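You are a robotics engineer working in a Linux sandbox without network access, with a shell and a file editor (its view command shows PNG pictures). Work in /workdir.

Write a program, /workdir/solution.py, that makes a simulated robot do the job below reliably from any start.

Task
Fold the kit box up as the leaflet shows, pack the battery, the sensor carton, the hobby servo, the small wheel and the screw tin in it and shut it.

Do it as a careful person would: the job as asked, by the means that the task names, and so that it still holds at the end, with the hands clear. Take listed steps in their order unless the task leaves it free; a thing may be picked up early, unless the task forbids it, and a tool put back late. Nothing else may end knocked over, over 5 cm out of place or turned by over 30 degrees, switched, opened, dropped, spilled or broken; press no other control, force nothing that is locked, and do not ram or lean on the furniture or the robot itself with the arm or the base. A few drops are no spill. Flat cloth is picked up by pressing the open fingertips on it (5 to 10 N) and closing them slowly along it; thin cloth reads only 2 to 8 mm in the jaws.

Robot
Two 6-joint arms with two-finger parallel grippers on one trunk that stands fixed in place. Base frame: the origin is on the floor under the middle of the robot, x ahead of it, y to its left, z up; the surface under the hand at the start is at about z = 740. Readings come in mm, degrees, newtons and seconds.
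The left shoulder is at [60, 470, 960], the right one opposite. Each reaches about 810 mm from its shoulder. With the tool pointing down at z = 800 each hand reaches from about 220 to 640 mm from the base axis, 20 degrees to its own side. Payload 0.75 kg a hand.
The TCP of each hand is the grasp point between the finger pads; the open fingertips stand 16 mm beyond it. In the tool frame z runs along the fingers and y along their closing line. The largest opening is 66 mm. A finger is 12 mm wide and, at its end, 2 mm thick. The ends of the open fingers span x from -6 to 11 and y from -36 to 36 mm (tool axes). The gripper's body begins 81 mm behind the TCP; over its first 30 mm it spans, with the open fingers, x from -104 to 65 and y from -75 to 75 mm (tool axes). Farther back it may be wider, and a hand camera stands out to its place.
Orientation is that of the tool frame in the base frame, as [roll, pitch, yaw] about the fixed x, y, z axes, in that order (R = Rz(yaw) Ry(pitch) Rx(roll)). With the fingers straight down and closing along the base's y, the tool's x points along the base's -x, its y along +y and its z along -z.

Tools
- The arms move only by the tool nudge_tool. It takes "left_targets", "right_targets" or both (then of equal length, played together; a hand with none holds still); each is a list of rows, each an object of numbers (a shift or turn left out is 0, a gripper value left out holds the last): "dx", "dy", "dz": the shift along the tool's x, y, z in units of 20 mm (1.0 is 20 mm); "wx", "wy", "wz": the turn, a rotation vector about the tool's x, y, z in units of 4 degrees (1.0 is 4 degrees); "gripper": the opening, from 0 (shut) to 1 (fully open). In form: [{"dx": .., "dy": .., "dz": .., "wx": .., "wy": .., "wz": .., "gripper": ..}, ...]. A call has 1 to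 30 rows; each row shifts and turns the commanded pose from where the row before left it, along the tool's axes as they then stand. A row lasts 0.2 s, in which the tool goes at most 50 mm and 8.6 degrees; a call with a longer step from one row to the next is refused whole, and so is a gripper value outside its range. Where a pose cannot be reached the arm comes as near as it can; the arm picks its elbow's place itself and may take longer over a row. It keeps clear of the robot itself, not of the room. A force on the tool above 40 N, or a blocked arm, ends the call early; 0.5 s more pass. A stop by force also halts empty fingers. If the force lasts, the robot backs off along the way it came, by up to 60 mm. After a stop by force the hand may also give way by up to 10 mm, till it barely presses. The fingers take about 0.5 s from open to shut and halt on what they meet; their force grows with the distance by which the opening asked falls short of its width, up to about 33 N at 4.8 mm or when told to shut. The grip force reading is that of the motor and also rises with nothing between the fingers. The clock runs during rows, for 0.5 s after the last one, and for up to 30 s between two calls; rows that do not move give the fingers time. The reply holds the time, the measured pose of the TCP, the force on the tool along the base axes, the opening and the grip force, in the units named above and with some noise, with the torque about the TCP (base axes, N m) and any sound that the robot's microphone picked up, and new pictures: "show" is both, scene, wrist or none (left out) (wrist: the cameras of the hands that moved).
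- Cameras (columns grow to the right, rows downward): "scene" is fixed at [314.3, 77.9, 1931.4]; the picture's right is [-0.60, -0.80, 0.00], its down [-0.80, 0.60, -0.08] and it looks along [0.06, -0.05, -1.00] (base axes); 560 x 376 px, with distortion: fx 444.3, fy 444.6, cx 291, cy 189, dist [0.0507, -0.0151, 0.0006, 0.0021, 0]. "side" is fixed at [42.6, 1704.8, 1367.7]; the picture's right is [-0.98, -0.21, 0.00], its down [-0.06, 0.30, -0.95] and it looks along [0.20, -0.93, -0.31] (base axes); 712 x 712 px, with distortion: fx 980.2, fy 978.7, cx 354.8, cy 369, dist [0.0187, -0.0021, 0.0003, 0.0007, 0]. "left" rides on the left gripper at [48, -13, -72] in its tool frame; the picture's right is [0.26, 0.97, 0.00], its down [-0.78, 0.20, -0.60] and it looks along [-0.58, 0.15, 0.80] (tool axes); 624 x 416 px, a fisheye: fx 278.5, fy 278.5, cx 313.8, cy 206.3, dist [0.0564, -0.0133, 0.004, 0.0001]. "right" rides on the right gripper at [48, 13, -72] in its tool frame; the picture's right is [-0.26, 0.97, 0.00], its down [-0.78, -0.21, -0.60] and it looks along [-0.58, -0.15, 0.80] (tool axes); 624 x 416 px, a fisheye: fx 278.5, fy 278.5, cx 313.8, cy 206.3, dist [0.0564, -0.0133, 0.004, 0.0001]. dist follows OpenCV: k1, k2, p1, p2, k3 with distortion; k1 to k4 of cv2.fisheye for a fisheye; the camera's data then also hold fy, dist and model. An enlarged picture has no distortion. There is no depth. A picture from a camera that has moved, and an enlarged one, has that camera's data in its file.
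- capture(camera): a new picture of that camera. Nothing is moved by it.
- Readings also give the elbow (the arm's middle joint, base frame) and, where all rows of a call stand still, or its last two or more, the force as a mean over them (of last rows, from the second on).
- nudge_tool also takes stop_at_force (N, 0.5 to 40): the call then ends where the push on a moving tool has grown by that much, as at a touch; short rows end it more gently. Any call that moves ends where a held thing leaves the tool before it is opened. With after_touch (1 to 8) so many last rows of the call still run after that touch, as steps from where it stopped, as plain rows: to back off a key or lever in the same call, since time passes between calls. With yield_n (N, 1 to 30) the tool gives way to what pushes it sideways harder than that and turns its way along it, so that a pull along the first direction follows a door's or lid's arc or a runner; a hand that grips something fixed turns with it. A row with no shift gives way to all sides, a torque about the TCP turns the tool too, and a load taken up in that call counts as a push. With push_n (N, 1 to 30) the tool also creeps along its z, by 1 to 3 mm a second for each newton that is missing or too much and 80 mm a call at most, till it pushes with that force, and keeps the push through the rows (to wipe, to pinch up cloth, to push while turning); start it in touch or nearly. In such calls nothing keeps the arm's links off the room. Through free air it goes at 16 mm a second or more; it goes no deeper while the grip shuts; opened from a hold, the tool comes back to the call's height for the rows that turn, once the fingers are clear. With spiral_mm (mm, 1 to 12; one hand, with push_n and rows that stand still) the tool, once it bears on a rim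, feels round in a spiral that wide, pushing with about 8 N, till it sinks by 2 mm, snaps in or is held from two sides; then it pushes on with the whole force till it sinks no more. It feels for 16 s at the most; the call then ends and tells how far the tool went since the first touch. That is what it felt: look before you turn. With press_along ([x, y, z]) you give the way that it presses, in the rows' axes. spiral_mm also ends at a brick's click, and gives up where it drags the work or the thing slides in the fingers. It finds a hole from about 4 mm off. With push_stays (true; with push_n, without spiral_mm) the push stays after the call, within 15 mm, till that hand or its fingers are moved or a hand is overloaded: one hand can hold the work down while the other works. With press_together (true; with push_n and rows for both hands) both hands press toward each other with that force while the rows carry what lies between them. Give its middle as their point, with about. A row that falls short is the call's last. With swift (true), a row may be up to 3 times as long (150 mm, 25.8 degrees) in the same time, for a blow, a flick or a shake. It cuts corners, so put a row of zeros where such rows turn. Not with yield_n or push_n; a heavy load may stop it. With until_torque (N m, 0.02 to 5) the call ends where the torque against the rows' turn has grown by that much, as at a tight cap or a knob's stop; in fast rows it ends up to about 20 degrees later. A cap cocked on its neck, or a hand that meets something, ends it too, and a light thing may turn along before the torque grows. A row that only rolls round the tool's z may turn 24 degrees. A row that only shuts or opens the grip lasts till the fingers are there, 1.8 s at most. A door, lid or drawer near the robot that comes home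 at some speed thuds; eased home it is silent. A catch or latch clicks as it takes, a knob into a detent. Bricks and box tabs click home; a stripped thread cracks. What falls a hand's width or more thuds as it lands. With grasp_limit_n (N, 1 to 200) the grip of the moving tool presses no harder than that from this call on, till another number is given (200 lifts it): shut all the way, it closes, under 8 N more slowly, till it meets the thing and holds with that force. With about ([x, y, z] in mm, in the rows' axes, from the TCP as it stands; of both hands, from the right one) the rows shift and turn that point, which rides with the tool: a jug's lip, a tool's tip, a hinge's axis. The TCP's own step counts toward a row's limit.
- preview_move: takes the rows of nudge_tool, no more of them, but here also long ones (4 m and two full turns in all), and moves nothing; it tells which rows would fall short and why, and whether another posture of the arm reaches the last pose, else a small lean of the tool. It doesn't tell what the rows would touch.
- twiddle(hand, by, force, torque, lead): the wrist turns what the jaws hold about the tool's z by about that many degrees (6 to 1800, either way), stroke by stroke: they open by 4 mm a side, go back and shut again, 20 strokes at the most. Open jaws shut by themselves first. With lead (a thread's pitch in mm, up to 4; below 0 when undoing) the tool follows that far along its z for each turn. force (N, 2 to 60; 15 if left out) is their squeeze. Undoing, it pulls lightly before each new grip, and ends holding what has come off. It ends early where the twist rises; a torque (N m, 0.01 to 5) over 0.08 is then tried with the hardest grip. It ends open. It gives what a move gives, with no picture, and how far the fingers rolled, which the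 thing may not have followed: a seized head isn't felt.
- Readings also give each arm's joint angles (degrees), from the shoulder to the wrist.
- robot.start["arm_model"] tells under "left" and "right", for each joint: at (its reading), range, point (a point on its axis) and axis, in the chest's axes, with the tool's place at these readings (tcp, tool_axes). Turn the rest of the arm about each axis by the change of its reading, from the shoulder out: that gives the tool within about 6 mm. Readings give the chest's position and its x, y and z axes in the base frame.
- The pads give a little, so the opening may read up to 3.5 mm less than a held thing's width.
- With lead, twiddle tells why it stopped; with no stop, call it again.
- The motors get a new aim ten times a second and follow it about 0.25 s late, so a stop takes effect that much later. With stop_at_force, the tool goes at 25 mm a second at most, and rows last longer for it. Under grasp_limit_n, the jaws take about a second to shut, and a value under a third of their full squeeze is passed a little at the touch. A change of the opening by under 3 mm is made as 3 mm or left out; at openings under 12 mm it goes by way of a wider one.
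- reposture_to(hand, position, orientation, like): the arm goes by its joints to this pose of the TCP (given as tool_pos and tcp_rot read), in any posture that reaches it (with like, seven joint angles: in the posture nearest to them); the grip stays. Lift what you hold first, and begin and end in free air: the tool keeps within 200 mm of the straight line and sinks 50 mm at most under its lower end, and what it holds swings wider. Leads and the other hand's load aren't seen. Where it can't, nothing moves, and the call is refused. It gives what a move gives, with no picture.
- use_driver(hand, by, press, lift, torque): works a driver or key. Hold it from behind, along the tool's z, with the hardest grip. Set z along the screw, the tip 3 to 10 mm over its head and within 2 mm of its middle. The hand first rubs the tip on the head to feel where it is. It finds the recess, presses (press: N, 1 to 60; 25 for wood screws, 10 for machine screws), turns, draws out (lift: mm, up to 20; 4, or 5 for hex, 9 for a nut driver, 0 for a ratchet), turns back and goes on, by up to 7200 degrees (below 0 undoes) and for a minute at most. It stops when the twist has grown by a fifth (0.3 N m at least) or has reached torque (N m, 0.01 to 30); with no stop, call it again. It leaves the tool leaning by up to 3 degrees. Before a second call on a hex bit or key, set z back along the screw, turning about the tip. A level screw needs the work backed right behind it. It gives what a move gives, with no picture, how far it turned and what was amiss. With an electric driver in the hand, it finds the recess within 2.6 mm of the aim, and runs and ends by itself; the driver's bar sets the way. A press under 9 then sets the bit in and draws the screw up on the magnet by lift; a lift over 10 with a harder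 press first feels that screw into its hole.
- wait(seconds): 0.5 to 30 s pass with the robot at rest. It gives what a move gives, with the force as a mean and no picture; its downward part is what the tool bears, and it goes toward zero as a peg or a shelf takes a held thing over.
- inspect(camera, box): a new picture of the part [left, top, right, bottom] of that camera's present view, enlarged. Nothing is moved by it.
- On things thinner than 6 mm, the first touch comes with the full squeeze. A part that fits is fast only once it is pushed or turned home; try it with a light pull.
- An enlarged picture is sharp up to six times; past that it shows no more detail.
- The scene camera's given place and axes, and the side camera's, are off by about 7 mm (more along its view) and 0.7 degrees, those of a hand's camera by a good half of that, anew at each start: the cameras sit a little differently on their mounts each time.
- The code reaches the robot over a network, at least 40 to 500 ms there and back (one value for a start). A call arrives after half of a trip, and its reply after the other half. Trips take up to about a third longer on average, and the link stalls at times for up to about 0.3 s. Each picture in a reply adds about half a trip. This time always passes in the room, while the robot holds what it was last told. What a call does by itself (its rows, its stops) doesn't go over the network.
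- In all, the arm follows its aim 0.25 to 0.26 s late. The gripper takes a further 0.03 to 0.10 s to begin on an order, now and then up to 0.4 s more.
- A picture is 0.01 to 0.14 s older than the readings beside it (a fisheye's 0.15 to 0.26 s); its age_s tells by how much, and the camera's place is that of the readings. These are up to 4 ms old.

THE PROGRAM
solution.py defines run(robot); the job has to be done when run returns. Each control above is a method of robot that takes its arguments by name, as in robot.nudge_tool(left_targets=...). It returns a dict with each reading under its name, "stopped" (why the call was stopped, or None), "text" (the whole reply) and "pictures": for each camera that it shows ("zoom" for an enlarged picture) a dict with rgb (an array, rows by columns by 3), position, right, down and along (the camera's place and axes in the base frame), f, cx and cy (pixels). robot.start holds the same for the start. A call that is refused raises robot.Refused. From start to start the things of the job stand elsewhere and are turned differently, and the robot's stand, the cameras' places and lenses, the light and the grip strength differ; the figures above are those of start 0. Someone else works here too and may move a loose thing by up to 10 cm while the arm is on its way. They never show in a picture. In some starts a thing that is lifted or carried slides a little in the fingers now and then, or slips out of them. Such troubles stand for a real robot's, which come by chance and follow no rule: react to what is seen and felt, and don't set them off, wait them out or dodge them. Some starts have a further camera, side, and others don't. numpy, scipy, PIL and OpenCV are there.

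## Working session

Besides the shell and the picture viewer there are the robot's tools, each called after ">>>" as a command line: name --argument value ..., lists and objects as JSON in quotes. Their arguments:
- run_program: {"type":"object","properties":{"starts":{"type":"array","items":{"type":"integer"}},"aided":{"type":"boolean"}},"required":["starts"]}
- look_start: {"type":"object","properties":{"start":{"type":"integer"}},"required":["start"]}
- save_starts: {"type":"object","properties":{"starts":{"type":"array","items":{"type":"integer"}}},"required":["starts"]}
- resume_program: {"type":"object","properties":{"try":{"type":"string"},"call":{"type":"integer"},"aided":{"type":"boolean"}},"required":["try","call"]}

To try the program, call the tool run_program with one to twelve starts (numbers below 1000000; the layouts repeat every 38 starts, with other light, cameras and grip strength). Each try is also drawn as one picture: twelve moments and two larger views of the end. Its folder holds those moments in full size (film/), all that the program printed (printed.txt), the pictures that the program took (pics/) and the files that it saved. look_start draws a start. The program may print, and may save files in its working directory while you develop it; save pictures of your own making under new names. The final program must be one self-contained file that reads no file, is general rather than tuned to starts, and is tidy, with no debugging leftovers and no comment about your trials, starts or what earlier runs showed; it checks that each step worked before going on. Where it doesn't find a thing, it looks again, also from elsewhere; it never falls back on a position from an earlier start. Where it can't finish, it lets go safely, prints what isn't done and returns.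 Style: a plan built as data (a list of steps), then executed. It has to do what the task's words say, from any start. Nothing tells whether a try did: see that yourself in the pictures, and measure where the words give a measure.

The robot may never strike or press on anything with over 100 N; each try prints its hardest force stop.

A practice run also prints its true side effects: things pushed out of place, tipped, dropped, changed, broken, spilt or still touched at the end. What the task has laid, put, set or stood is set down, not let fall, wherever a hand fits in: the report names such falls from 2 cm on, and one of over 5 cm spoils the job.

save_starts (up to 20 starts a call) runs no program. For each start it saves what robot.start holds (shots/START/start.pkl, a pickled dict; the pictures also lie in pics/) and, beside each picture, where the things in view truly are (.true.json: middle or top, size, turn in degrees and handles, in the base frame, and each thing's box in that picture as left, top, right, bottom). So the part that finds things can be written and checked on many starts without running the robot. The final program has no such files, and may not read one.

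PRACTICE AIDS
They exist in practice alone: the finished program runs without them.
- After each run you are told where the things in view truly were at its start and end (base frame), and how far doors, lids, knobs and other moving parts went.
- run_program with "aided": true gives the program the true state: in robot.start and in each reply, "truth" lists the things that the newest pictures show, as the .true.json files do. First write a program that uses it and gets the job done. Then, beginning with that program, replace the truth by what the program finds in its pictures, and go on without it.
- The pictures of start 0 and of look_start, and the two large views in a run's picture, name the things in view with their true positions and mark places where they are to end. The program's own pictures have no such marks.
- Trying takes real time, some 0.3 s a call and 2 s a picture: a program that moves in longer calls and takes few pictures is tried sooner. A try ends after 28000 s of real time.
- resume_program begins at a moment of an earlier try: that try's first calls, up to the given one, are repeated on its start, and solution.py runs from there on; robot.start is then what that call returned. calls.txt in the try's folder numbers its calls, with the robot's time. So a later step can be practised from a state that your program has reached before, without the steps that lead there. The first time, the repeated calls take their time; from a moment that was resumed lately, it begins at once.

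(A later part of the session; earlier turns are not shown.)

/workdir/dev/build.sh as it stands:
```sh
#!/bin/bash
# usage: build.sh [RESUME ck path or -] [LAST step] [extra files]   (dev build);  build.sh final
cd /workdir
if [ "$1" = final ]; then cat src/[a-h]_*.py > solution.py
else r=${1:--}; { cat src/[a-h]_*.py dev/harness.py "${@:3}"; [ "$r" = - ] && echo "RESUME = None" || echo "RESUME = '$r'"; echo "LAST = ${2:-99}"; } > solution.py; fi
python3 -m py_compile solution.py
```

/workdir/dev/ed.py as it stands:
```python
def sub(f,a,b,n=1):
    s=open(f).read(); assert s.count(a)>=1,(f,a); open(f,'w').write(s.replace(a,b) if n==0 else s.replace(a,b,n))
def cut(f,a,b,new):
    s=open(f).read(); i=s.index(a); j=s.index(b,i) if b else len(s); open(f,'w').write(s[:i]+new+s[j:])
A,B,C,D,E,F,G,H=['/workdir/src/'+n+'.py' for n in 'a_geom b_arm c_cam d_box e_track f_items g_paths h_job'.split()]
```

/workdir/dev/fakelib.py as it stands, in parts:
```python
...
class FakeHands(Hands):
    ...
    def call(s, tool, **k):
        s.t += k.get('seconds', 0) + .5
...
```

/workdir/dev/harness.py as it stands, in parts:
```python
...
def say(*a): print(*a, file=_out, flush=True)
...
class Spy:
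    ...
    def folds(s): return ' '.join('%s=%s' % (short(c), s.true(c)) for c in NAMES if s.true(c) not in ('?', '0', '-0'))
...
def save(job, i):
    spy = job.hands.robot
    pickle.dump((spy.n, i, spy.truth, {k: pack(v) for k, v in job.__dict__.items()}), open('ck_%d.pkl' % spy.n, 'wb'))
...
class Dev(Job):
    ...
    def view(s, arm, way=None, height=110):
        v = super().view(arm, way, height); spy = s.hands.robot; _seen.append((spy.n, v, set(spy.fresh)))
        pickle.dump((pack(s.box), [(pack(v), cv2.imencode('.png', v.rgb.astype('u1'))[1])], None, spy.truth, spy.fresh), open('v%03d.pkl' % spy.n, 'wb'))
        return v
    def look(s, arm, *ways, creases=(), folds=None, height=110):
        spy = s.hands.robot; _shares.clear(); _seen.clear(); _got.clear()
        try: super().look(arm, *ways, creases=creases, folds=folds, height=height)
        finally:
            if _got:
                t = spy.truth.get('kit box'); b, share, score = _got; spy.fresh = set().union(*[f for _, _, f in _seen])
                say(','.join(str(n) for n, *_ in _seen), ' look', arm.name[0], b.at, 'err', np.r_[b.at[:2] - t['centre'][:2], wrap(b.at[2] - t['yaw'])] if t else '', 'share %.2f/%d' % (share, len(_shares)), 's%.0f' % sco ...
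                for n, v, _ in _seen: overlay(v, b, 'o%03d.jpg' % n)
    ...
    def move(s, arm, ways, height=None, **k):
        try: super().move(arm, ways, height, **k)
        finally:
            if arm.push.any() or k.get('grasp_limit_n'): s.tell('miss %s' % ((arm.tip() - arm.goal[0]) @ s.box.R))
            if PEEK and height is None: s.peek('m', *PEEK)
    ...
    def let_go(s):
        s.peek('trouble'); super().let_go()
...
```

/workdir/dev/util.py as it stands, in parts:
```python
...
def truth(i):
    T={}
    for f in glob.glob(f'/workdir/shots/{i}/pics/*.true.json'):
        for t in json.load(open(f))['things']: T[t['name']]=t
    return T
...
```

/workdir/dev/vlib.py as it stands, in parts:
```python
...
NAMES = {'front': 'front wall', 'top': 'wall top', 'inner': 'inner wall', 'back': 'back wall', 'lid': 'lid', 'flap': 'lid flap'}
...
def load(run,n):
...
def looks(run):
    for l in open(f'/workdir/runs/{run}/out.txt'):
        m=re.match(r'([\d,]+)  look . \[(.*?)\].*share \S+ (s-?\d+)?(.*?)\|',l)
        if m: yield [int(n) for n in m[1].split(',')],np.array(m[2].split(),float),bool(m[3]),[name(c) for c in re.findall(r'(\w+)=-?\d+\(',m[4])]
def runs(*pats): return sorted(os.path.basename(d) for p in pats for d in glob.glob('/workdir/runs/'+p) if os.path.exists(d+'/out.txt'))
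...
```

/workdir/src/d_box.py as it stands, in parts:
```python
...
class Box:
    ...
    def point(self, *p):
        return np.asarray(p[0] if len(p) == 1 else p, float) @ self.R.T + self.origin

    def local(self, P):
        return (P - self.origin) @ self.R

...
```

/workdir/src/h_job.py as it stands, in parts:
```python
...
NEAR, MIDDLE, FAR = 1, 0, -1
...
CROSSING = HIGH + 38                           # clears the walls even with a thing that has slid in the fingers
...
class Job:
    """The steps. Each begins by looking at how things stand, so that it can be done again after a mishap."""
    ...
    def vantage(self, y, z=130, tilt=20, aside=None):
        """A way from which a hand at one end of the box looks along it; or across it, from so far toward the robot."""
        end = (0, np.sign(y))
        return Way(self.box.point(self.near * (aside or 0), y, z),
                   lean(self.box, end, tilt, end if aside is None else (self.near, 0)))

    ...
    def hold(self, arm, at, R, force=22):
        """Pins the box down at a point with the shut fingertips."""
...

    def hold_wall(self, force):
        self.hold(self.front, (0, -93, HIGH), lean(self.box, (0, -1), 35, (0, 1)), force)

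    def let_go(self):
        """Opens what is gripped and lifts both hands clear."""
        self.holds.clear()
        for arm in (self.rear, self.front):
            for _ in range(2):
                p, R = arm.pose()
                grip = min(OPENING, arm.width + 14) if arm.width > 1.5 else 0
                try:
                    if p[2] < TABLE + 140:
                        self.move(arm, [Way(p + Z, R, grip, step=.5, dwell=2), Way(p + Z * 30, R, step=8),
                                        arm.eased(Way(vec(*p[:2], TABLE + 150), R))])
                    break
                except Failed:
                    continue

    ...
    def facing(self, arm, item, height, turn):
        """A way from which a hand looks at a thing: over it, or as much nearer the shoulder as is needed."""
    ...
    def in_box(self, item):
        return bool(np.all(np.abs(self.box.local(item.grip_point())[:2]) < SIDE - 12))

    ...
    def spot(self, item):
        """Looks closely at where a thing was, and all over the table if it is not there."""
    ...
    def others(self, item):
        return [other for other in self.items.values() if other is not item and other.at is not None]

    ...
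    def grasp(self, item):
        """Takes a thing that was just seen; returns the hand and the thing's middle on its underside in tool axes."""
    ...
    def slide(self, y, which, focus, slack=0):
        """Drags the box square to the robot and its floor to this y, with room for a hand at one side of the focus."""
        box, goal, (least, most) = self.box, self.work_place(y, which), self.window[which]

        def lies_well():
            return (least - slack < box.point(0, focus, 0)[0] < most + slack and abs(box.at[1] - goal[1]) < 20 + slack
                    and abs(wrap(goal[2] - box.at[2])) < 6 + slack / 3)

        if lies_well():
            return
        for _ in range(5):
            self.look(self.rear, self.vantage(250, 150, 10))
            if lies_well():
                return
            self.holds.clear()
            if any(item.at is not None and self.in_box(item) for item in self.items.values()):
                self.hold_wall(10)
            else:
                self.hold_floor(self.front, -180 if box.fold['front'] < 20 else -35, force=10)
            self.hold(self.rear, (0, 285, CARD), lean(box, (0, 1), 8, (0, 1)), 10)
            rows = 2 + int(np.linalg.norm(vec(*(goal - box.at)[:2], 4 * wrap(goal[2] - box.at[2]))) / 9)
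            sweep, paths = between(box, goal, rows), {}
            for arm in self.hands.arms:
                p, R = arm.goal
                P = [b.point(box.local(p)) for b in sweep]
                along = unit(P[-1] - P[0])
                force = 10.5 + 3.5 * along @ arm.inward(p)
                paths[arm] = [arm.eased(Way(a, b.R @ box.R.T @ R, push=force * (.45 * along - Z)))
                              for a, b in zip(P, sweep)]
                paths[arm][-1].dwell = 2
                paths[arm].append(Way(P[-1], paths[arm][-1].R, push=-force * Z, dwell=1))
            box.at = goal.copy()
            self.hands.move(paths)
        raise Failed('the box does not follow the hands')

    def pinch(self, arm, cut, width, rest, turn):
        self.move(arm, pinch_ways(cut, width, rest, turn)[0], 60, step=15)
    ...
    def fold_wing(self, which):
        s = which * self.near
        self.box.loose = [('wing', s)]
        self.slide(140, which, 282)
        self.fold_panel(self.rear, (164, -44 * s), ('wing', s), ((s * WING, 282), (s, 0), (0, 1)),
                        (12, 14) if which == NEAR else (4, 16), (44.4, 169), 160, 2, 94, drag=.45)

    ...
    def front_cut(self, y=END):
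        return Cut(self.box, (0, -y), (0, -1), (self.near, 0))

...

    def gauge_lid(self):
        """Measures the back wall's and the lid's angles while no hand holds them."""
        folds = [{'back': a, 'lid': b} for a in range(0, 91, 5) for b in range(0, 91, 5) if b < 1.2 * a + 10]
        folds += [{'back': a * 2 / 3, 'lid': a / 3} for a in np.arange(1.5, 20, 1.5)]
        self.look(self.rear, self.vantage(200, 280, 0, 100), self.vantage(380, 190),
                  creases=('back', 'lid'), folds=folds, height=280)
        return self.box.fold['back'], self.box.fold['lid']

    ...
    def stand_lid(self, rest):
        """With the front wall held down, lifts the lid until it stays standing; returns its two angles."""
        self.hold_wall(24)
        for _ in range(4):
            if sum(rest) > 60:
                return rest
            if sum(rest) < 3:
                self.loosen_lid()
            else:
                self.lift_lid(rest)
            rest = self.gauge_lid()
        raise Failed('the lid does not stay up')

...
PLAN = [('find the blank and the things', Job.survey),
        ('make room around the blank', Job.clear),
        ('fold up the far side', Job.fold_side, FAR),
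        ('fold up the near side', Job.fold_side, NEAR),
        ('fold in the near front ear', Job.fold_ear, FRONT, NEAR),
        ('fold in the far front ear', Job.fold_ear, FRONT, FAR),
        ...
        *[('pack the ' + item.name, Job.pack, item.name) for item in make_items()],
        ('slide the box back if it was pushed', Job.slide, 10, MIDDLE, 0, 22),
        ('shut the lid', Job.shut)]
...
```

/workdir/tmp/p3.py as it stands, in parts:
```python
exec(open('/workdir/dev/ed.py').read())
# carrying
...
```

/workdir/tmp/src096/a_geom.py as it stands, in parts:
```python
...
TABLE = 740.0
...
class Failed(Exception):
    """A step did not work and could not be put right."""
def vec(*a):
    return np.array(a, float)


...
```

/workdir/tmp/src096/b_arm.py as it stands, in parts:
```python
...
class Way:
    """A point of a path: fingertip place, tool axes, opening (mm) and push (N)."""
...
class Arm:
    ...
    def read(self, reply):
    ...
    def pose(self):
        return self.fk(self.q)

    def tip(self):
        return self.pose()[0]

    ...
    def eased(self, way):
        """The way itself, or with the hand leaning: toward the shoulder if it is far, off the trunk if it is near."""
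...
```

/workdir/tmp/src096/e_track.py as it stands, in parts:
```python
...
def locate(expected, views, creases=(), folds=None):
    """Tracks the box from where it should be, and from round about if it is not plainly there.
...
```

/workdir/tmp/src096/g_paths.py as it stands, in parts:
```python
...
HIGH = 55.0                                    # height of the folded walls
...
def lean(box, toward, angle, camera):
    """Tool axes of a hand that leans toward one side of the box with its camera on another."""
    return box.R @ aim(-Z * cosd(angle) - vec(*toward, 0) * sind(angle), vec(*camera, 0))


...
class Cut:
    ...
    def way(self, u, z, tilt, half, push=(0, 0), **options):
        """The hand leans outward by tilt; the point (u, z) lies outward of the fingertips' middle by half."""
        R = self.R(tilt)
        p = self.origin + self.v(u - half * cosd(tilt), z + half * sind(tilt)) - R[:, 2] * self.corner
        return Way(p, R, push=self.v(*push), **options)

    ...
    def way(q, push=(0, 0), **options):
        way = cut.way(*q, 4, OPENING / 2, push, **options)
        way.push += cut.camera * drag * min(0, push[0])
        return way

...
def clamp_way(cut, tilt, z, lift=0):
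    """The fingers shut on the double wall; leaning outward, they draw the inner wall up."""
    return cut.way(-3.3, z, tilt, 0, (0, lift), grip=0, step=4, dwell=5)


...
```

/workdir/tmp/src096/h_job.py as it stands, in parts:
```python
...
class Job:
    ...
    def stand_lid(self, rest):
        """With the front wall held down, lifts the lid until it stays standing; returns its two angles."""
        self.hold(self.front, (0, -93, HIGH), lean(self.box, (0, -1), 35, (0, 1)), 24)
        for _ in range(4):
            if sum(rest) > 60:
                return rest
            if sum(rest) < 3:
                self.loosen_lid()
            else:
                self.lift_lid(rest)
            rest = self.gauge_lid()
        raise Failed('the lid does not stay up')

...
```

```bash
cd /workdir; cat src/e_track.py | sed -n 120,212p; cat > dev/e40.py <<'E'
import sys; sys.path.insert(0,'/workdir/dev')
from vlib import *
R=runs('08[035]_start*')+['098_start118']
for run in R[int(sys.argv[1])::2]:
    for ns,at,hasf,cr in looks(run):
        if cr==['back','lid']:
            out=[]
            for pick in (ns[:2],ns[1:2]):
                L=[load(run,n) for n in pick]; box=L[0][0]; box.at=at.copy(); T=L[-1][2]
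                true={c:T['kit box '+NAMES[c]]['now'] for c in (('wing',1),('wing',-1),'flap')}
                box.loose=[]
                b,share,score=locate(box,[l[1] for l in L],(('wing',1),('wing',-1),'flap'),None)
                out.append(' '.join('%.0f/%.0f'%(b.fold[c],t) for c,t in true.items())+' %.2f'%share)
            print(run,' | '.join(out),'prior',[round(box.fold[c]) for c in true],flush=True); break
E
export OMP_NUM_THREADS=1; (timeout 500 python3 dev/e40.py 0 > tmp/g0.txt & timeout 500 python3 dev/e40.py 1 > tmp/g1.txt; wait); cat tmp/g[01].txt
```

```text
def scan(box, views, folds):
    """Folds the box in that of these ways which the pictures bear out best; returns its rim score."""
    boxes = [box.folded(fold) for fold in folds]
    covers = np.array([cover(views, other) for other in boxes])
    likely = covers.argsort()[::-1][:40]
    scores = np.array([fold_score(boxes[i], views, folds[0]) for i in likely])
    best = np.argmax(scores + covers[likely] / 100)
    box.fold.update(folds[likely[best]])
    return scores[best]


def settle(misses, x, spread):
    """One step of a fit that is not led astray by wild misses, and that expects x to be 0 give or take spread."""
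    r, step = misses(x), np.zeros(len(x))
    J = np.column_stack([misses(x + d) - r for d in .01 * np.eye(len(x))]) / .01
    for _ in range(12):
        weighted = J.T / (1 + (r + J @ step) ** 2)
        step = -np.linalg.solve(weighted @ J + np.diag(spread ** -2.), weighted @ r + x / spread ** 2)
    return x + step


def track(box, views, creases, unsure, reaches):
    """Fits the box's place and some creases to pictures, leaving out what turns with the unsure ones.

    Returns the share of the rim that was met, across and along the box."""
    sure = ~np.any([carried_by(name) for name in (None, *unsure)], 0)
    at0, fold0, eyes = box.at.copy(), [box.fold[c] for c in creases], [(view.p, view.R) for view in views]
    spread = np.r_[7, 7, 1.7, np.full(len(creases), 7), np.tile(np.repeat((.17, .07), 3), len(views))]
    x = np.zeros(len(spread))

    def edges(x):
        box.at = at0 + x[:3]
        box.fold.update(zip(creases, fold0 + x[3:3 + len(creases)]))
        for view, (p, R), y in zip(views, eyes, x[3 + len(creases):].reshape(-1, 6)):
            view.p, view.R = p + y[:3], rot(y[3:]) @ R
        frames = placed(box)
        return np.concatenate([((view.project(rim_points(frames, k, flat)) - u) * n).sum(1)
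                               for view, k, flat, n, _, u in found])

    for reach in reaches:
        rims = [(view, visible_rims(view, box, sure)) for view in views]
        found = [(view, r[0], r[1], r[3], *colour_edges(view, *r[2:5], reach)) for view, r in rims if r]
        if not found:
            return np.zeros(2)
        k, good = (np.concatenate([f[i] for f in found]) for i in (1, 4))
        for _ in range(2):
            x = settle(lambda x: edges(x)[good] / max(.7, reach / 5), x, spread)
        met = good & (np.abs(edges(x)) < 2)
    across = np.abs(RIM_AWAY[k, 0]) > .7
    steps = np.vstack([np.diff(r[2], axis=0, prepend=0) for _, r in rims if r])
    length = np.linalg.norm(steps, axis=1).clip(0, 5) / 5
    return vec(*[(length[met & kind].sum() + 3) / (length[kind].sum() + 6) for kind in (across, ~across)])


def locate(expected, views, creases=(), folds=None):
    """Tracks the box from where it should be, and from round about if it is not plainly there.

    Returns the box, the share of its rim that was met, and the score of the best of the folds."""
    loose, tried = [name for name in expected.loose if name not in creases], []
    loose += [('front ear', s) for s in (1, -1) if expected.fold['inner'] > 85]

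    def start_from(at, handicap):
        box, score = expected.moved(at), np.inf
        for view in views:
            view.place()
        shares = track(box, views, creases, loose + list(folds[0] if folds else ()), (24, 14, 8, 4, 2.5))
        if folds:
            score = scan(box, views, folds)
            shares = max(shares, track(box, views, creases, loose, (6, 4, 2.5)), key=min)
            score = max(score, fold_score(box, views, folds[0]) - 20)
        tried.append((shares.sum() - handicap, box, shares.min(), score))
        return max(tried, key=lambda t: t[0])[1:]

    box, share, score = start_from(expected.at, 0)
    if share < .65 or np.linalg.norm((box.at - expected.at) * (1, 1, 5)) > 12:
        for shift in (X, -X, Y, -Y):
            box, share, score = start_from(expected.at + 24 * shift, .08)
        at, pivot = box.at, views[0].on_level(views[0].c, TABLE)[0, :2]
        for turn in (4, -4, 8, -8):
            box, share, score = start_from(vec(*pivot + rot(Z * turn)[:2, :2] @ (at[:2] - pivot), at[2] + turn), .08)
    return box, share, score


def bright_from(view, box):
    """Seen from low in front: at what height over the front wall's foot the lit lid or flap begins."""
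    heights = np.arange(25, 165, .5)
    points = box.point(lattice(np.linspace(-35, 35, 15), (-END,), heights))
    light = np.median(view.sample(view.red, view.project(points)).reshape(15, -1), 0)
    rise = np.convolve(light, np.r_[np.linspace(0, 1, 24), np.linspace(-1, 0, 24)], 'valid')
    i = 23 + rise.argmax()
    return heights[i] if light[i + 4:i + 20].sum() > 1.45 * light[i - 20:i - 4].sum() else np.inf
080_start11 105/95 101/102 63/65 0.86 | 94/95 102/102 68/65 0.87 prior [95, 103, 68]
080_start19 107/100 97/98 66/66 0.86 | 101/100 98/98 68/66 0.86 prior [101, 98, 68]
080_start22 103/97 95/96 67/67 0.84 | 97/97 96/96 69/67 0.83 prior [98, 96, 69]
080_start24 102/95 100/101 62/65 0.83 | 95/95 101/101 66/65 0.86 prior [95, 102, 66]
080_start28 108/101 95/96 65/67 0.87 | 101/101 96/96 69/67 0.85 prior [101, 97, 69]
080_start31 104/95 96/96 66/67 0.87 | 95/95 96/96 69/67 0.87 prior [94, 97, 69]
083_start112 101/101 110/100 67/66 0.83 | 101/101 101/100 70/66 0.80 prior [102, 101, 70]
083_start35 102/97 100/101 64/66 0.77 | 97/97 102/101 68/66 0.86 prior [98, 102, 68]
083_start76 105/97 95/96 65/67 0.74 | 97/97 97/96 69/67 0.76 prior [98, 96, 69]
083_start79 104/97 97/97 67/68 0.86 | 97/97 97/97 71/68 0.87 prior [97, 98, 71]
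083_start82 105/96 96/97 63/65 0.82 | 95/96 97/97 67/65 0.85 prior [96, 97, 67]
083_start92 103/103 97/97 66/67 0.77 | 103/103 96/97 66/67 0.71 prior [103, 98, 70]
085_start116 103/95 96/96 63/65 0.82 | 96/95 97/96 67/65 0.85 prior [96, 96, 67]
085_start121 107/99 96/97 63/64 0.83 | 99/99 97/97 67/64 0.85 prior [99, 98, 67]
085_start124 105/97 100/101 63/66 0.80 | 97/97 102/101 69/66 0.84 prior [98, 100, 69]
085_start128 106/98 98/98 66/68 0.79 | 99/98 99/98 71/68 0.83 prior [100, 98, 71]
085_start132 105/97 100/102 62/66 0.82 | 96/97 101/102 69/66 0.86 prior [98, 103, 69]
098_start118 82/81 99/99 61/64 0.73 | 82/81 99/99 66/64 0.89 prior [96, 101, 66]
080_start17 104/95 98/100 62/65 0.81 | 94/95 99/100 67/65 0.87 prior [95, 100, 67]
080_start21 103/94 93/94 63/64 0.86 | 94/94 94/94 68/64 0.86 prior [95, 94, 68]
080_start23 111/102 101/101 66/66 0.84 | 104/102 102/101 69/66 0.85 prior [104, 103, 69]
080_start26 100/94 101/101 64/65 0.83 | 93/94 102/101 68/65 0.89 prior [94, 102, 68]
080_start30 104/96 96/97 63/66 0.79 | 95/96 97/97 68/66 0.85 prior [96, 97, 68]
080_start33 104/96 100/101 64/65 0.86 | 95/96 101/101 68/65 0.84 prior [97, 102, 68]
083_start34 102/94 96/96 65/67 0.73 | 95/94 96/96 69/67 0.85 prior [95, 97, 69]
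083_start37 110/100 100/101 63/67 0.80 | 101/100 101/101 69/67 0.81 prior [101, 102, 69]
083_start77 108/98 101/102 65/66 0.75 | 98/98 102/102 69/66 0.85 prior [99, 102, 69]
083_start81 103/94 96/96 64/66 0.81 | 95/94 97/96 67/66 0.85 prior [94, 97, 67]
083_start84 105/96 102/102 65/66 0.84 | 97/96 102/102 68/66 0.87 prior [97, 103, 68]
083_start93 107/97 100/101 64/66 0.78 | 97/97 102/101 68/66 0.82 prior [98, 103, 68]
085_start118 104/95 99/100 62/65 0.81 | 96/95 100/100 66/65 0.87 prior [96, 101, 66]
085_start123 100/94 96/98 62/65 0.81 | 93/94 97/98 67/65 0.84 prior [94, 98, 67]
085_start127 107/96 101/102 66/67 0.86 | 96/96 102/102 69/67 0.82 prior [97, 103, 69]
085_start129 108/98 100/100 64/66 0.83 | 97/98 101/100 67/66 0.88 prior [98, 102, 67]
085_start139 108/98 98/100 63/66 0.82 | 97/98 100/100 69/66 0.84 prior [99, 101, 69]
085_start143 98/98 98/99 68/69 0.82 | 98/98 97/99 75/69 0.68 prior [99, 101, 72]
```

```bash
cd /workdir; python3 - <<'E'
exec(open('/workdir/dev/ed.py').read())
sub(H, '''    def hold_wall(self, force):
        self.hold(self.front, (0, -93, HIGH), lean(self.box, (0, -1), 35, (0, 1)), force)
''', '''    def grip_wall(self):
        """The front hand takes the double wall between its fingers."""
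        cut = self.front_cut()
        ways = [cut.way(-3.3, 75, 0, 0, grip=40), cut.way(-3.3, 36, 0, 0, step=10), clamp_way(cut, 0, 36)]
        self.move(self.front, ways, 100, grasp_limit_n=20)
        if not 3 < self.front.width < 14:
            raise Failed('the front wall is not between the fingers')

    def release_wall(self):
        p, R = self.front.pose()
        self.move(self.front, [Way(p, R, 45, dwell=2), Way(p + Z * 70, R)], step=15)
''')
sub(H, "        self.hold_wall(24)\n", "        self.hold(self.front, (0, -93, HIGH), lean(self.box, (0, -1), 35, (0, 1)), 24)\n")
sub(H, '''        p, R = arm.pose()
        self.move(arm, [Way(p, R, 45, dwell=2), Way(p + Z * 70, R)], step=15)
        if self.hands.clicks''', '''        self.release_wall()
        if self.hands.clicks''')
sub(H, '''            if any(item.at is not None and self.in_box(item) for item in self.items.values()):
                self.hold_wall(10)
''', '''            if filled:
                self.grip_wall()
''')
sub(H, '''        if lies_well():
            return
        for _ in range(5):
            self.look(self.rear, self.vantage(250''', '''        if lies_well():
            return
        filled = box.fold['inner'] > 85 and any(map(self.in_box, self.others(None)))
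        for _ in range(5):
            self.look(self.rear, self.vantage(250''')
sub(H, '''            self.hands.move(paths)
        raise Failed('the box does not follow''', '''            self.hands.move(paths)
            if filled:
                self.release_wall()
        raise Failed('the box does not follow''')
sub(H, '''    def gauge_lid(self):''', '''    def check_wings(self):
        """Folds a wing anew that has been pushed outward, since it would catch on the side."""
        self.look(self.rear, self.vantage(380, 190), creases=(('wing', 1), ('wing', -1)))
        for which in (NEAR, FAR):
            if self.box.fold['wing', which * self.near] < 88:
                self.fold_wing(which)

    def gauge_lid(self):''')
sub(H, """        ('slide the box back if""", """        ('see that the wings still stand', Job.check_wings),
        ('slide the box back if""")
E
cat > dev/x24.py <<'E'

def shove(job):
    """deliberately displaces the box and a wing, then lets the ordinary steps put that right"""
    w = job.work_place; spy = job.hands.robot
    for d in ((10, -95, 14), (-5, 90, -18)):
        job.work_place = lambda y, which: w(y, which) + d
        win = job.window[MIDDLE]; job.window[MIDDLE] = (win[0] + d[0], win[1] + d[0])
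        try: job.slide(10, MIDDLE, 0)
        except Failed as e: say('shove failed', e)
        del job.work_place; job.window[MIDDLE] = win
        job.let_go(); say('SHOVED', job.box.at, spy.truth['kit box']['centre'], spy.truth['kit box']['yaw'])
        job.slide(10, MIDDLE, 0, 22); say('BACK', job.box.at, spy.truth['kit box']['centre'], spy.truth['kit box']['yaw'], spy.folds())
    R = lean(job.box, (0, 1), 0, (0, 1)); s = -job.near
    job.move(job.rear, [Way(job.box.point(s * 40, 260, 34), R, 0), Way(job.box.point(s * 112, 260, 30), R, step=8, dwell=5), Way(job.box.point(s * 40, 260, 34), R, step=8)], 100)
    job.let_go()
Dev.shove = shove
PLAN.insert(20, ('shove', shove))
E
dev/build.sh 085_start118/ck_255.pkl 99 dev/x24.py
```

```text
(no output)
```

>>> resume_program --try "085_start118" --call 255 --aided true

```text
start 118: the program ran to its end; ended at 1181 s after 91 calls; force stops 0; side effects: none; picture: runs/099_start118/film.png
truly, at the start (base frame, mm): kit box middle [440.0, 23.0, 741.0], turned -165.0 degrees; battery middle [399.0, 322.0, 749.0], turned 169.0 degrees; kit box inside top [441.0, 21.0, 743.0], turned -165.0 degrees; sensor carton middle [635.0, 277.0, 750.0], turned 82.0 degrees; hobby servo middle [523.0, 360.0, 750.0], turned -159.0 degrees; small wheel middle [310.0, -393.0, 750.0], turned 103.0 degrees; screw tin middle [403.0, -504.0, 750.0], turned -69.0 degrees; kit box inner wall middle [392.0, 199.0, 741.0], turned to -0.0 degrees (shut 90.0, open 0.0); kit box right back ear middle [358.0, -126.0, 741.0], turned to 0.0 degrees (shut 90.0, open 0.0); kit box wall top middle [400.0, 171.0, 741.0], turned to -0.0 degrees (shut 90.0, open 0.0); kit box right lid wing middle [400.0, -242.0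, 741.0], turned to 0.0 degrees (shut 90.0, open 0.0); kit box front wall middle [408.0, 142.0, 741.0], turned to -0.0 degrees (shut 90.0, open 0.0); kit box left front ear middle [522.0, 172.0, 741.0], turned to -0.0 degrees (shut 90.0, open 0.0); kit box back wall middle [472.0, -96.0, 741.0], turned to -0.0 degrees (shut 90.0, open 0.0); kit box lid middle [503.0, -210.0, 741.0], turned to 0.0 degrees (shut 90.0, open 0.0); kit box right front ear middle [294.0, 110.0, 741.0], turned to -0.0 degrees (shut 90.0, open 0.0)
truly, at the end (base frame, mm): kit box middle [409.0, 30.0, 741.0], turned 180.0 degrees; battery middle [379.0, 24.0, 752.0], turned -180.0 degrees; kit box inside top [409.0, 28.0, 743.0], turned 180.0 degrees; sensor carton middle [445.0, 70.0, 753.0], turned 90.0 degrees; hobby servo middle [372.0, 73.0, 753.0], turned -180.0 degrees; small wheel middle [445.0, -20.0, 753.0], turned 176.0 degrees; screw tin middle [375.0, -30.0, 753.0], turned 27.0 degrees; kit box wall top middle [409.0, 124.0, 795.0], turned to 83.2 degrees (shut 90.0, open 0.0); kit box front wall middle [409.0, 127.0, 768.0], turned to 89.5 degrees (shut 90.0, open 0.0); kit box inner wall middle [409.0, 120.0, 769.0], turned to 95.9 degrees (shut 90.0, open 0.0); kit box lid flap middle [409.0, 115.0, 766.0], turned to 85.6 degrees (shut 90.0, open 0.0); kit box left front ear middle [471.0, 123.0, 768.0], turned to 89.6 degrees (shut 90.0, open 0.0); kit box lid middle [409.0, 23.0, 791.0], turned to 94.3 degrees (shut 90.0, open 0.0); kit box right side middle [318.0, 31.0, 768.0], turned to 91.0 degrees (shut 90.0, open 0.0); kit box right lid wing middle [323.0, 26.0, 770.0], turned to 94.8 degrees (shut 90.0, open 0.0); kit box left lid wing middle [491.0, 25.0, 771.0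], turned to 101.7 degrees (shut 90.0, open 0.0)
truly, parts that move: kit box inner wall turns from 90 (shut) to 0 (open) degrees: -0 at the start, -0 to 97.2 on the way, 95.9 at the end; kit box right back ear turns from 90 (shut) to 0 (open) degrees: 0 at the start, 0 to 92.5 on the way, 90.1 at the end; kit box wall top turns from 90 (shut) to 0 (open) degrees: -0 at the start, -0 to 83.8 on the way, 83.2 at the end; kit box right lid wing turns from 90 (shut) to 0 (open) degrees: 0 at the start, 0 to 95 on the way, 94.8 at the end; kit box front wall turns from 90 (shut) to 0 (open) degrees: -0 at the start, -0 to 90.5 on the way, 89.5 at the end; kit box left front ear turns from 90 (shut) to 0 (open) degrees: -0 at the start, -0 to 90 on the way, 89.6 at the end; kit box back wall turns from 90 (shut) to 0 (open) degrees: -0 at the start, -0.1 to 90.5 on the way, 87.8 at the end; kit box lid turns from 90 (shut) to 0 (open) degrees: 0 at the start, -2.9 to 94.3 on the way, 94.3 at the end
```

```bash
cd /workdir; cut -c1-170 runs/099_start118/out.txt | head -90
```

```text
255 == 20 shove t=836
256  look r [409.4  23.  178.4] err [0.4 0.  0.4] share 0.73/1   | 
257    miss [ 1.  -0.4 -0.3] l [  1 -94  36] F[ 1 -1  3] w9 | r [ -1 248 153] F[-2 -1 -1] w66
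258    miss [ 4.  -0.6  0.5] l [  1 -94  36] F[ 0 -1  2] w9 | r [  4 281   4] F[ 2  0 12] w0
261  look r [416.5 -85.1 193.3] err [2.5 0.9 0.3] share 0.71/1   | 
262   peek trouble front=90 top=83 inner=96 Rs=91 Rw=95 Ls=91 Lfe=90 Lw=100
SHOVED [416.5 -85.1 193.3] [414.0, -86.0, 741.0] -167.0
264  look r [416.2 -86.7 193.2] err [ 2.2 -0.7  0.2] share 0.74/1   | 
265    miss [ 1.7 -2.5 -4.2] l [  2 -96  32] F[0 0 2] w9 | r [  0 246 153] F[-3  0  0] w66
266    miss [ 3.9 -1.2 -0.5] l [  2 -96  32] F[0 1 2] w9 | r [  4 280   3] F[ 1 -1 10] w0
269  look r [402.2  17.7 181.5] err [ 2.2 -0.3  0.5] share 0.77/1   | 
BACK [402.2  17.7 181.5] [400.0, 18.0, 741.0] -179.0 front=90 top=83 inner=96 flap=64 Rs=91 Rw=95 Ls=91 Lfe=90
270  look r [400.1  17.6 181.7] err [ 0.1 -0.4  0.7] share 0.73/1   | 
271    miss [ 1.4 -0.8 -0.8] l [  1 -94  35] F[ 0 -1  5] w9 | r [ -2 248 152] F[2 1 0] w66
272    miss [3.7 0.1 0.4] l [  1 -94  35] F[-1  1  2] w9 | r [  4 282   4] F[ 1  2 15] w0
275  look r [393.1 104.8 164.5] err [ 0.1 -0.2  0.5] share 0.76/9   | 
276   peek trouble front=90 top=83 inner=96 Rs=91 Rfe=90 Rw=95 Ls=91 Lfe=90
SHOVED [393.1 104.8 164.5] [393.0, 105.0, 741.0] 164.0
278  look r [393.3 104.5 164.5] err [ 0.3 -0.5  0.5] share 0.73/1   | 
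279    miss [ 1.8 -1.1 -0.7] l [  2 -94  35] F[0 0 6] w9 | r [  0 247 151] F[1 2 0] w66
280    miss [1.4 1.5 1.2] l [  2 -94  35] F[-2  0  3] w9 | r [  1 283   4] F[ 1  2 12] w0
283  look r [397.   14.8 177.5] err [ 1.  -0.2  0.5] share 0.72/9   | 
BACK [397.   14.8 177.5] [396.0, 15.0, 741.0] 177.0 front=90 top=83 inner=96 Rs=91 Rfe=90 Ls=91 Lfe=90 Lw=100
285   peek trouble front=90 top=83 inner=96 flap=64 Rw=95 Lfe=90 Lw=80
287 == 21 see that the wings still stand t=930
288  look r [398.2   9.  180.1] err [-1.8 -4.   0.1] share 0.83/9  Rw=96(95) Lw=80(?) | front=90 top=83 inner=96 flap=64 Rs=91 Rbe=92 Rw=95 Ls=91 Lfe=90
289  look r [401.5  12.9 180. ] err [ 1.5 -0.1 -0. ] share 0.72/1   | 
290    miss [ 1.  -2.  -2.3] l [  1 -95  34] F[0 0 4] w9 | r [  2 252 154] F[2 1 0] w66
291    miss [2.8 0.3 0.5] l [  1 -95  34] F[-2  1  2] w9 | r [  3 282   4] F[ 0  1 10] w0
294  look r [395.5 148.  180.8] err [-0.5  0.  -0.2] share 0.70/1   | 
295,296  look r [396.1 147.  181.2] err [ 0.1 -1.   0.2] share 0.78/2 s48 Lw=81(80) | front=90 top=83 inner=96 flap=64 Rs=91 Rfe=90 Ls=91 Lfe=90 Lw=80
297    miss [ 3.4 -1.7  0.3] l [ 47 167   5] F[ 5 -6 25] w0 | r [-116  301  107] F[3 2 0] w66
298    miss [ 4.4 -0.7 -5.2] l [ 47 167   5] F[ 1 -2 24] w0 | r [-22 282  13] F[-2 -3  4] w66
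301,302  look r [396.1 145.8 181.3] err [ 0.1 -1.2  0.3] share 0.71/2 s62 Lw=103(102) | flap=64 Rs=91 Rbe=92 Rw=95 Ls=91 Lbe=88 Lw=102
302 == 22 slide the box back if it was pushed t=979
303  look r [395.4 146.6 181.1] err [-0.6 -0.4  0.1] share 0.79/1   | 
305    miss [ 0.5 -2.1 -0.4] l [  0 -95  36] F[0 0 4] w9 | r [  0 249 151] F[-2 -2 -1] w66
306    miss [2.5 1.9 0.3] l [  0 -95  36] F[-2  1  1] w9 | r [  3 284   4] F[ 1  1 11] w0
309  look r [402.4  16.8 180.4] err [0.4 0.8 0.4] share 0.73/1   | 
309 == 23 shut the lid t=1004
310,311  look r [402.5  11.6 180.2] err [ 0.5 -4.4  0.2] share 0.79/2 s208 back=2(0) lid=-2(?) | front=90 top=83 inner=96 flap=64 Rs=91 Rbe=92 Ls=91 Lfe=90 Lbe=87
312  look l [401.8  14.6 180.7] err [-0.2 -1.4  0.7] share 0.72/1   | 
314    miss [ 0.9 -0.9  2. ] l [  1 -90  60] F[ 2 -3 27] w0 | r [  3 377 190] F[0 1 1] w66
315    miss [ 0.5 -2.5  1.6] l [  1 -90  60] F[ 1 -1 30] w0 | r [  1 330  25] F[-2 -2  2] w2
319,320  look r [403.8  14.1 179.9] err [ 1.8 -1.9 -0.1] share 0.73/2 s221 back=7(8) lid=2(?) | front=90 top=83 inner=96 back=8 flap=65 Rs=91 Rbe=92 Ls=91 Lfe=90 Lbe=87
323    miss [ 0.7 -0.9 -0.1] l [  4 -91  60] F[-1  0 29] w0 | r [  1 -33 146] F[3 4 0] w0
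326,327,328  look r [403.5  10.7 180.6] err [ 1.5 -5.3  0.6] share 0.57/36 s327 back=47(?) lid=26(28) | front=90 top=83 inner=96 lid=28 flap=64 Rs=91 Rbe=92 Rw=95 Ls=90 L
330    miss [ 4.4 -2.3 -0.5] l [  3 -95  59] F[-2  0 27] w0 | r [ 4 77 69] F[3 3 2] w66
332    miss [ 3.9 -1.4 -0.4] l [   1 -137   83] F[-3  1 -2] w0 | r [ 4 71 64] F[4 4 2] w62
333  look l [403.   14.9 180.7] err [ 1.  -2.1 -0.3] share 0.76/1   | 
334   GAP 112 lid=62(62)
336    miss [12.1 13.9  1.3] l [ 12 -51  65] F[-1 -3  3] w43 | r [ 4 66 66] F[0 3 2] w63
338    miss [ 2.4 -0.  -1.5] l [  2 -76  54] F[ 3 -3  6] w57 | r [ 8 56 70] F[1 1 1] w62
341  look l [408.1  28.8 180.3] err [-0.9 -1.2  0.3] share 0.77/9   | 
342   GAP 54 lid=78(94)
343,344  look r [409.   26.4 179.4] err [-0.  -3.6 -0.6] share 0.67/2 s188 back=102(?) lid=78(94) | front=90 top=83 inner=96 lid=94 flap=86 Rs=91 Rw=95 Lfe=90 Lw=102
345   peek trouble front=90 top=83 inner=96 lid=94 flap=86 Rs=91 Rw=95 Lfe=90 Lw=102
346 DONE t=1182
```

```bash
cd /workdir; for f in $(grep -l "left the tool.*carry" runs/0*/out.txt); do echo "-- $f"; grep -A7 "left the tool.*carry" $f | grep "TROUBLE\| at \|sight" | cut -c1-130 | sed 's/stopped in //; s/the thing.*//' | head -4; done 2>/dev/null | head -120; cat dev/x20.py
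```

```text
-- runs/071_start18/out.txt
240 TROUBLE row 11 (right hand): the held thing left the tool; the commanded pose is now the measured one ['pack', 'car
240    at l [   5 -259  151] F[ 0 -1  0] w66 | r [-40 463   6] F[-1  0  1] w0
-- runs/076_start12/out.txt
242 TROUBLE row 15 (left hand): the held thing left the tool; the commanded pose is now the measured one ['pack', 'carr
242    at l [ -27 -230   45] F[0 0 0] w0 | r [  6 299 150] F[-1 -1  0] w66
264 TROUBLE row 15 (left hand): the held thing left the tool; the commanded pose is now the measured one ['pack', 'carr
264    at l [  44 -204   49] F[ 2 -2  1] w20 | r [ -1 299 151] F[0 0 0] w66
-- runs/076_start47/out.txt
225 TROUBLE row 11 (right hand): the held thing left the tool; the commanded pose is now the measured one ['pack', 'car
225    at l [  -2 -260  148] F[ 1 -1  0] w66 | r [-60 350  79] F[-1  1 -1] w16
236 TROUBLE row 5 (right hand): the held thing left the tool; the commanded pose is now the measured one ['pack', 'carr
236    at l [   0 -259  151] F[0 0 0] w66 | r [-73 388  71] F[1 0 0] w0
-- runs/076_start49/out.txt
208 TROUBLE row 6 (left hand): the held thing left the tool; the commanded pose is now the measured one ['pack', 'carry
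208    at l [ -26 -406   36] F[-1  1 -2] w2 | r [  1 301 149] F[-2 -1 -1] w66
-- runs/076_start8/out.txt
215 TROUBLE row 9 (left hand): the held thing left the tool; the commanded pose is now the measured one ['pack', 'carry
215    at l [ -15 -227   36] F[ 1 -1  1] w0 | r [ 96 404 251] F[1 0 0] w66
-- runs/083_start37/out.txt
263 TROUBLE row 8 (right hand): the held thing left the tool; the commanded pose is now the measured one ['pack', 'carr
263    at l [   1 -259  152] F[ 2 -1 -1] w66 | r [-107  357   77] F[ 1  0 -1] w0
-- runs/083_start77/out.txt
255 TROUBLE row 8 (right hand): the held thing left the tool; the commanded pose is now the measured one ['pack', 'carr
255    at l [   3 -261  151] F[-2  1  0] w66 | r [ 32 428  57] F[-1  0 -2] w20
-- runs/083_start82/out.txt
245 TROUBLE row 20 (left hand): the held thing left the tool; the commanded pose is now the measured one ['pack', 'carr
245    at l [  68 -256   38] F[ 0 -1  0] w0 | r [  1 301 148] F[ 0 -1  1] w66
-- runs/085_start127/out.txt
218 TROUBLE row 21 (left hand): the held thing left the tool; the commanded pose is now the measured one ['pack', 'carr
218    at l [  17 -175   60] F[ 1 -1 -1] w0 | r [  0 298 152] F[ 0 -1  1] w66
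225  sight battery True [444.  268.7  12.5] 0.86  [447.0, 271.0, 749.0]
226  sight battery True [446.  269.7  12.5] 0.89  [447.0, 271.0, 749.0]
-- runs/085_start128/out.txt
223 TROUBLE row 12 (left hand): the held thing left the tool; the commanded pose is now the measured one ['pack', 'carr
223    at l [  78 -218   42] F[ 2 -1  1] w11 | r [  0 300 147] F[1 1 1] w66
230  sight hobby servo True [312.  306.2 160. ] 0.74  [306.0, 309.0, 750.0]
231  sight hobby servo True [312.  307.2 158.5] 0.87  [306.0, 309.0, 750.0]
-- runs/090_start116/out.txt
227 TROUBLE row 22 (left hand): the held thing left the tool; the commanded pose is now the measured one ['pack', 'carr
227    at l [  59 -197   56] F[0 0 0] w0 | r [ -1 301 150] F[1 0 0] w66
234  sight hobby servo True [346.6 247.7 272. ] 0.90  [342.0, 252.0, 750.0]
235  sight hobby servo True [346.6 247.7 270.5] 0.86  [342.0, 252.0, 750.0]

# test: lose things over the box
LOSE = {'battery': (10, -45), 'sensor carton': (-10, -52), 'small wheel': (0, 62), 'screw tin': (40, 170)}
_carry = Dev.carry
def carry(s, item, arm, offset, to, R, before=None):
    if item.name in LOSE:
        at = LOSE.pop(item.name); R1 = rot(Z * 25) @ R
        s.move(arm, s.carry_ways(item, arm, s.box.point(*at, 5), R1), step=25, laden=True)
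        s.move(arm, Way(*arm.goal, 66, dwell=3)); item.at[:2] = arm.tip()[:2]
        raise Failed('TEST lost')
    return _carry(s, item, arm, offset, to, R, before)
Dev.carry = carry
```

```bash
cd /workdir; ls pics start0/pics | head -30
```

```text
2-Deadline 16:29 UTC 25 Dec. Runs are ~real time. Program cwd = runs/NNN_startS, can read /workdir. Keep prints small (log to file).
3:Leaflet: 2 sides up, 3 front ears in, 4 front wall up, 5 inner wall down (tabs click), 6 back ears in, 7 lid wings+flap up, 8 back wall+lid up, 9 shut (wings inside sides, flap inside front).
4-Box frame (truth yaw; x='right' side, y toward lid): hinges side x=91.6, front y=-96.6, top -149.6, inner -156.3, ears y=+-93.2, back 96.6, lid 149.6, wing x=87, flap 332.4; t~2.8
5-Layouts (shots/0..37): box x 329..493,y -110..211, yaw 145..195; layouts 16 (yaw 4), 36 (yaw 27) reversed. battery/carton/servo on +y side, wheel/tin on -y side. Same geometry in all.
6-Arms = ALOHA2 ViperX. Commanded pose persists between calls; friction deadband 4-8 mm.
7-Unreachable row (wrist singular, joint5~0) ends the call, cmd rebased; reply has key '<hand> hand out of reach...' (stopped None). Avoid tool tilt ~35deg radial outward.
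8-dev/vis0.py: Cam class + edge fit of flat blank in hand cam: works (0.3mm). Joint offsets(1-3deg)+cam mount(<=8mm) model predicts to ~1mm rms. Table always blue, z=740.
9-Finger silhouette model (tmp/fing.py): m=[xa 8.2,xb -1.54,z 16.88,e .12,s1 .35,s1y .09,s2 .21,s3 .42,e2 2.55] gives cam mount to ~1mm. Tip centre x=3.3,z=16.5 in tool.
--
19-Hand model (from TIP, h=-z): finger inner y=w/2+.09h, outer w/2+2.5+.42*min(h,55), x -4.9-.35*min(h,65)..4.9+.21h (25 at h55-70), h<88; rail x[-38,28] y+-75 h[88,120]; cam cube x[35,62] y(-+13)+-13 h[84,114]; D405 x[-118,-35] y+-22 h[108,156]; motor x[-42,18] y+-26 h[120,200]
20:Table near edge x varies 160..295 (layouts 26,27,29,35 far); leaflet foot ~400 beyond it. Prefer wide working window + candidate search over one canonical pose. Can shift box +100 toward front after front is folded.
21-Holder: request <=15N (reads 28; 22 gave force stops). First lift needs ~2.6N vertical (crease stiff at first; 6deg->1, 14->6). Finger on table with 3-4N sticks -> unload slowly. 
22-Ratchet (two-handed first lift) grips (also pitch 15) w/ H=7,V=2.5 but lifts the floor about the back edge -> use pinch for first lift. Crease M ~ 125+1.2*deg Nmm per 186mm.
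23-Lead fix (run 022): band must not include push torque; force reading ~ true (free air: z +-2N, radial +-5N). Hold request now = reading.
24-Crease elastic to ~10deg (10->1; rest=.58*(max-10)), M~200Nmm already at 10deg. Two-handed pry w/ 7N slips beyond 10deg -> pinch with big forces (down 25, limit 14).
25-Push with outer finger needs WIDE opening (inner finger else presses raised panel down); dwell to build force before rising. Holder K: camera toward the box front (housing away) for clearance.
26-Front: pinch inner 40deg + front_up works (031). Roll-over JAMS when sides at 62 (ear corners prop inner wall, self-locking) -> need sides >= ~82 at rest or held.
--
pics:

start0/pics:
000_left.json
000_left.png
000_right.json
000_right.png
000_scene.json
000_scene.png
000_side.json
000_side.png
```

```bash
cd /workdir; cat > dev/x25.py <<'E'

def drops(job):
    rng = np.random.default_rng(SEED); spy = job.hands.robot; n = 0
    job.look(job.front, job.vantage(-260, 150, 10))
    for name in NAMES_:
        item = job.items[name]
        try:
            for k in range(COUNT):
                job.spot(item); arm, offset = job.grasp(item)
                x, y = rng.uniform(-85, 85), rng.uniform(345, 385)
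                R = lean(job.box, (0, 0), 0, (0, -job.near * arm.side)); z = CROSSING
                job.move(arm, [Way(arm.tip() + Z * 12, arm.pose()[1], step=6), arm.eased(Way(vec(*arm.tip()[:2], TABLE + z), arm.pose()[1])), arm.eased(Way(job.box.point(x, y + 60, z), R))], step=25, laden=True)
                ways = [arm.eased(Way(job.box.point(x, y + 35, z), R)), arm.eased(Way(job.box.point(x, y - 15, z), R, 66))]
                job.move(arm, ways, step=25)
                job.hands.call('wait', seconds=3); item.at[:2] = arm.tip()[:2]
                v = job.view(arm, job.facing(arm, item, 190, 0)); t = spy.truth[name]
                Image.fromarray(v.rgb.astype('u1')).save('d%03d.jpg' % spy.n)
                say(spy.n, 'DROP', name, round(x), round(y), 'seen' if name in spy.fresh else 'UNSEEN', job.box.local(vec(*t['centre'])), 'tilt', t['tilt'], t['size'], spy.folds())
                save(job, 15)
        except Failed as e:
            say(spy.n, 'LOST', name, e); job.let_go()
Dev.drops = drops
PLAN[15:] = [('drops', drops)]
SEED, NAMES_, COUNT = 1, ('small wheel', 'screw tin'), 9
E
dev/build.sh 085_start116/ck_190.pkl 99 dev/x25.py
```

```text
(no output)
```

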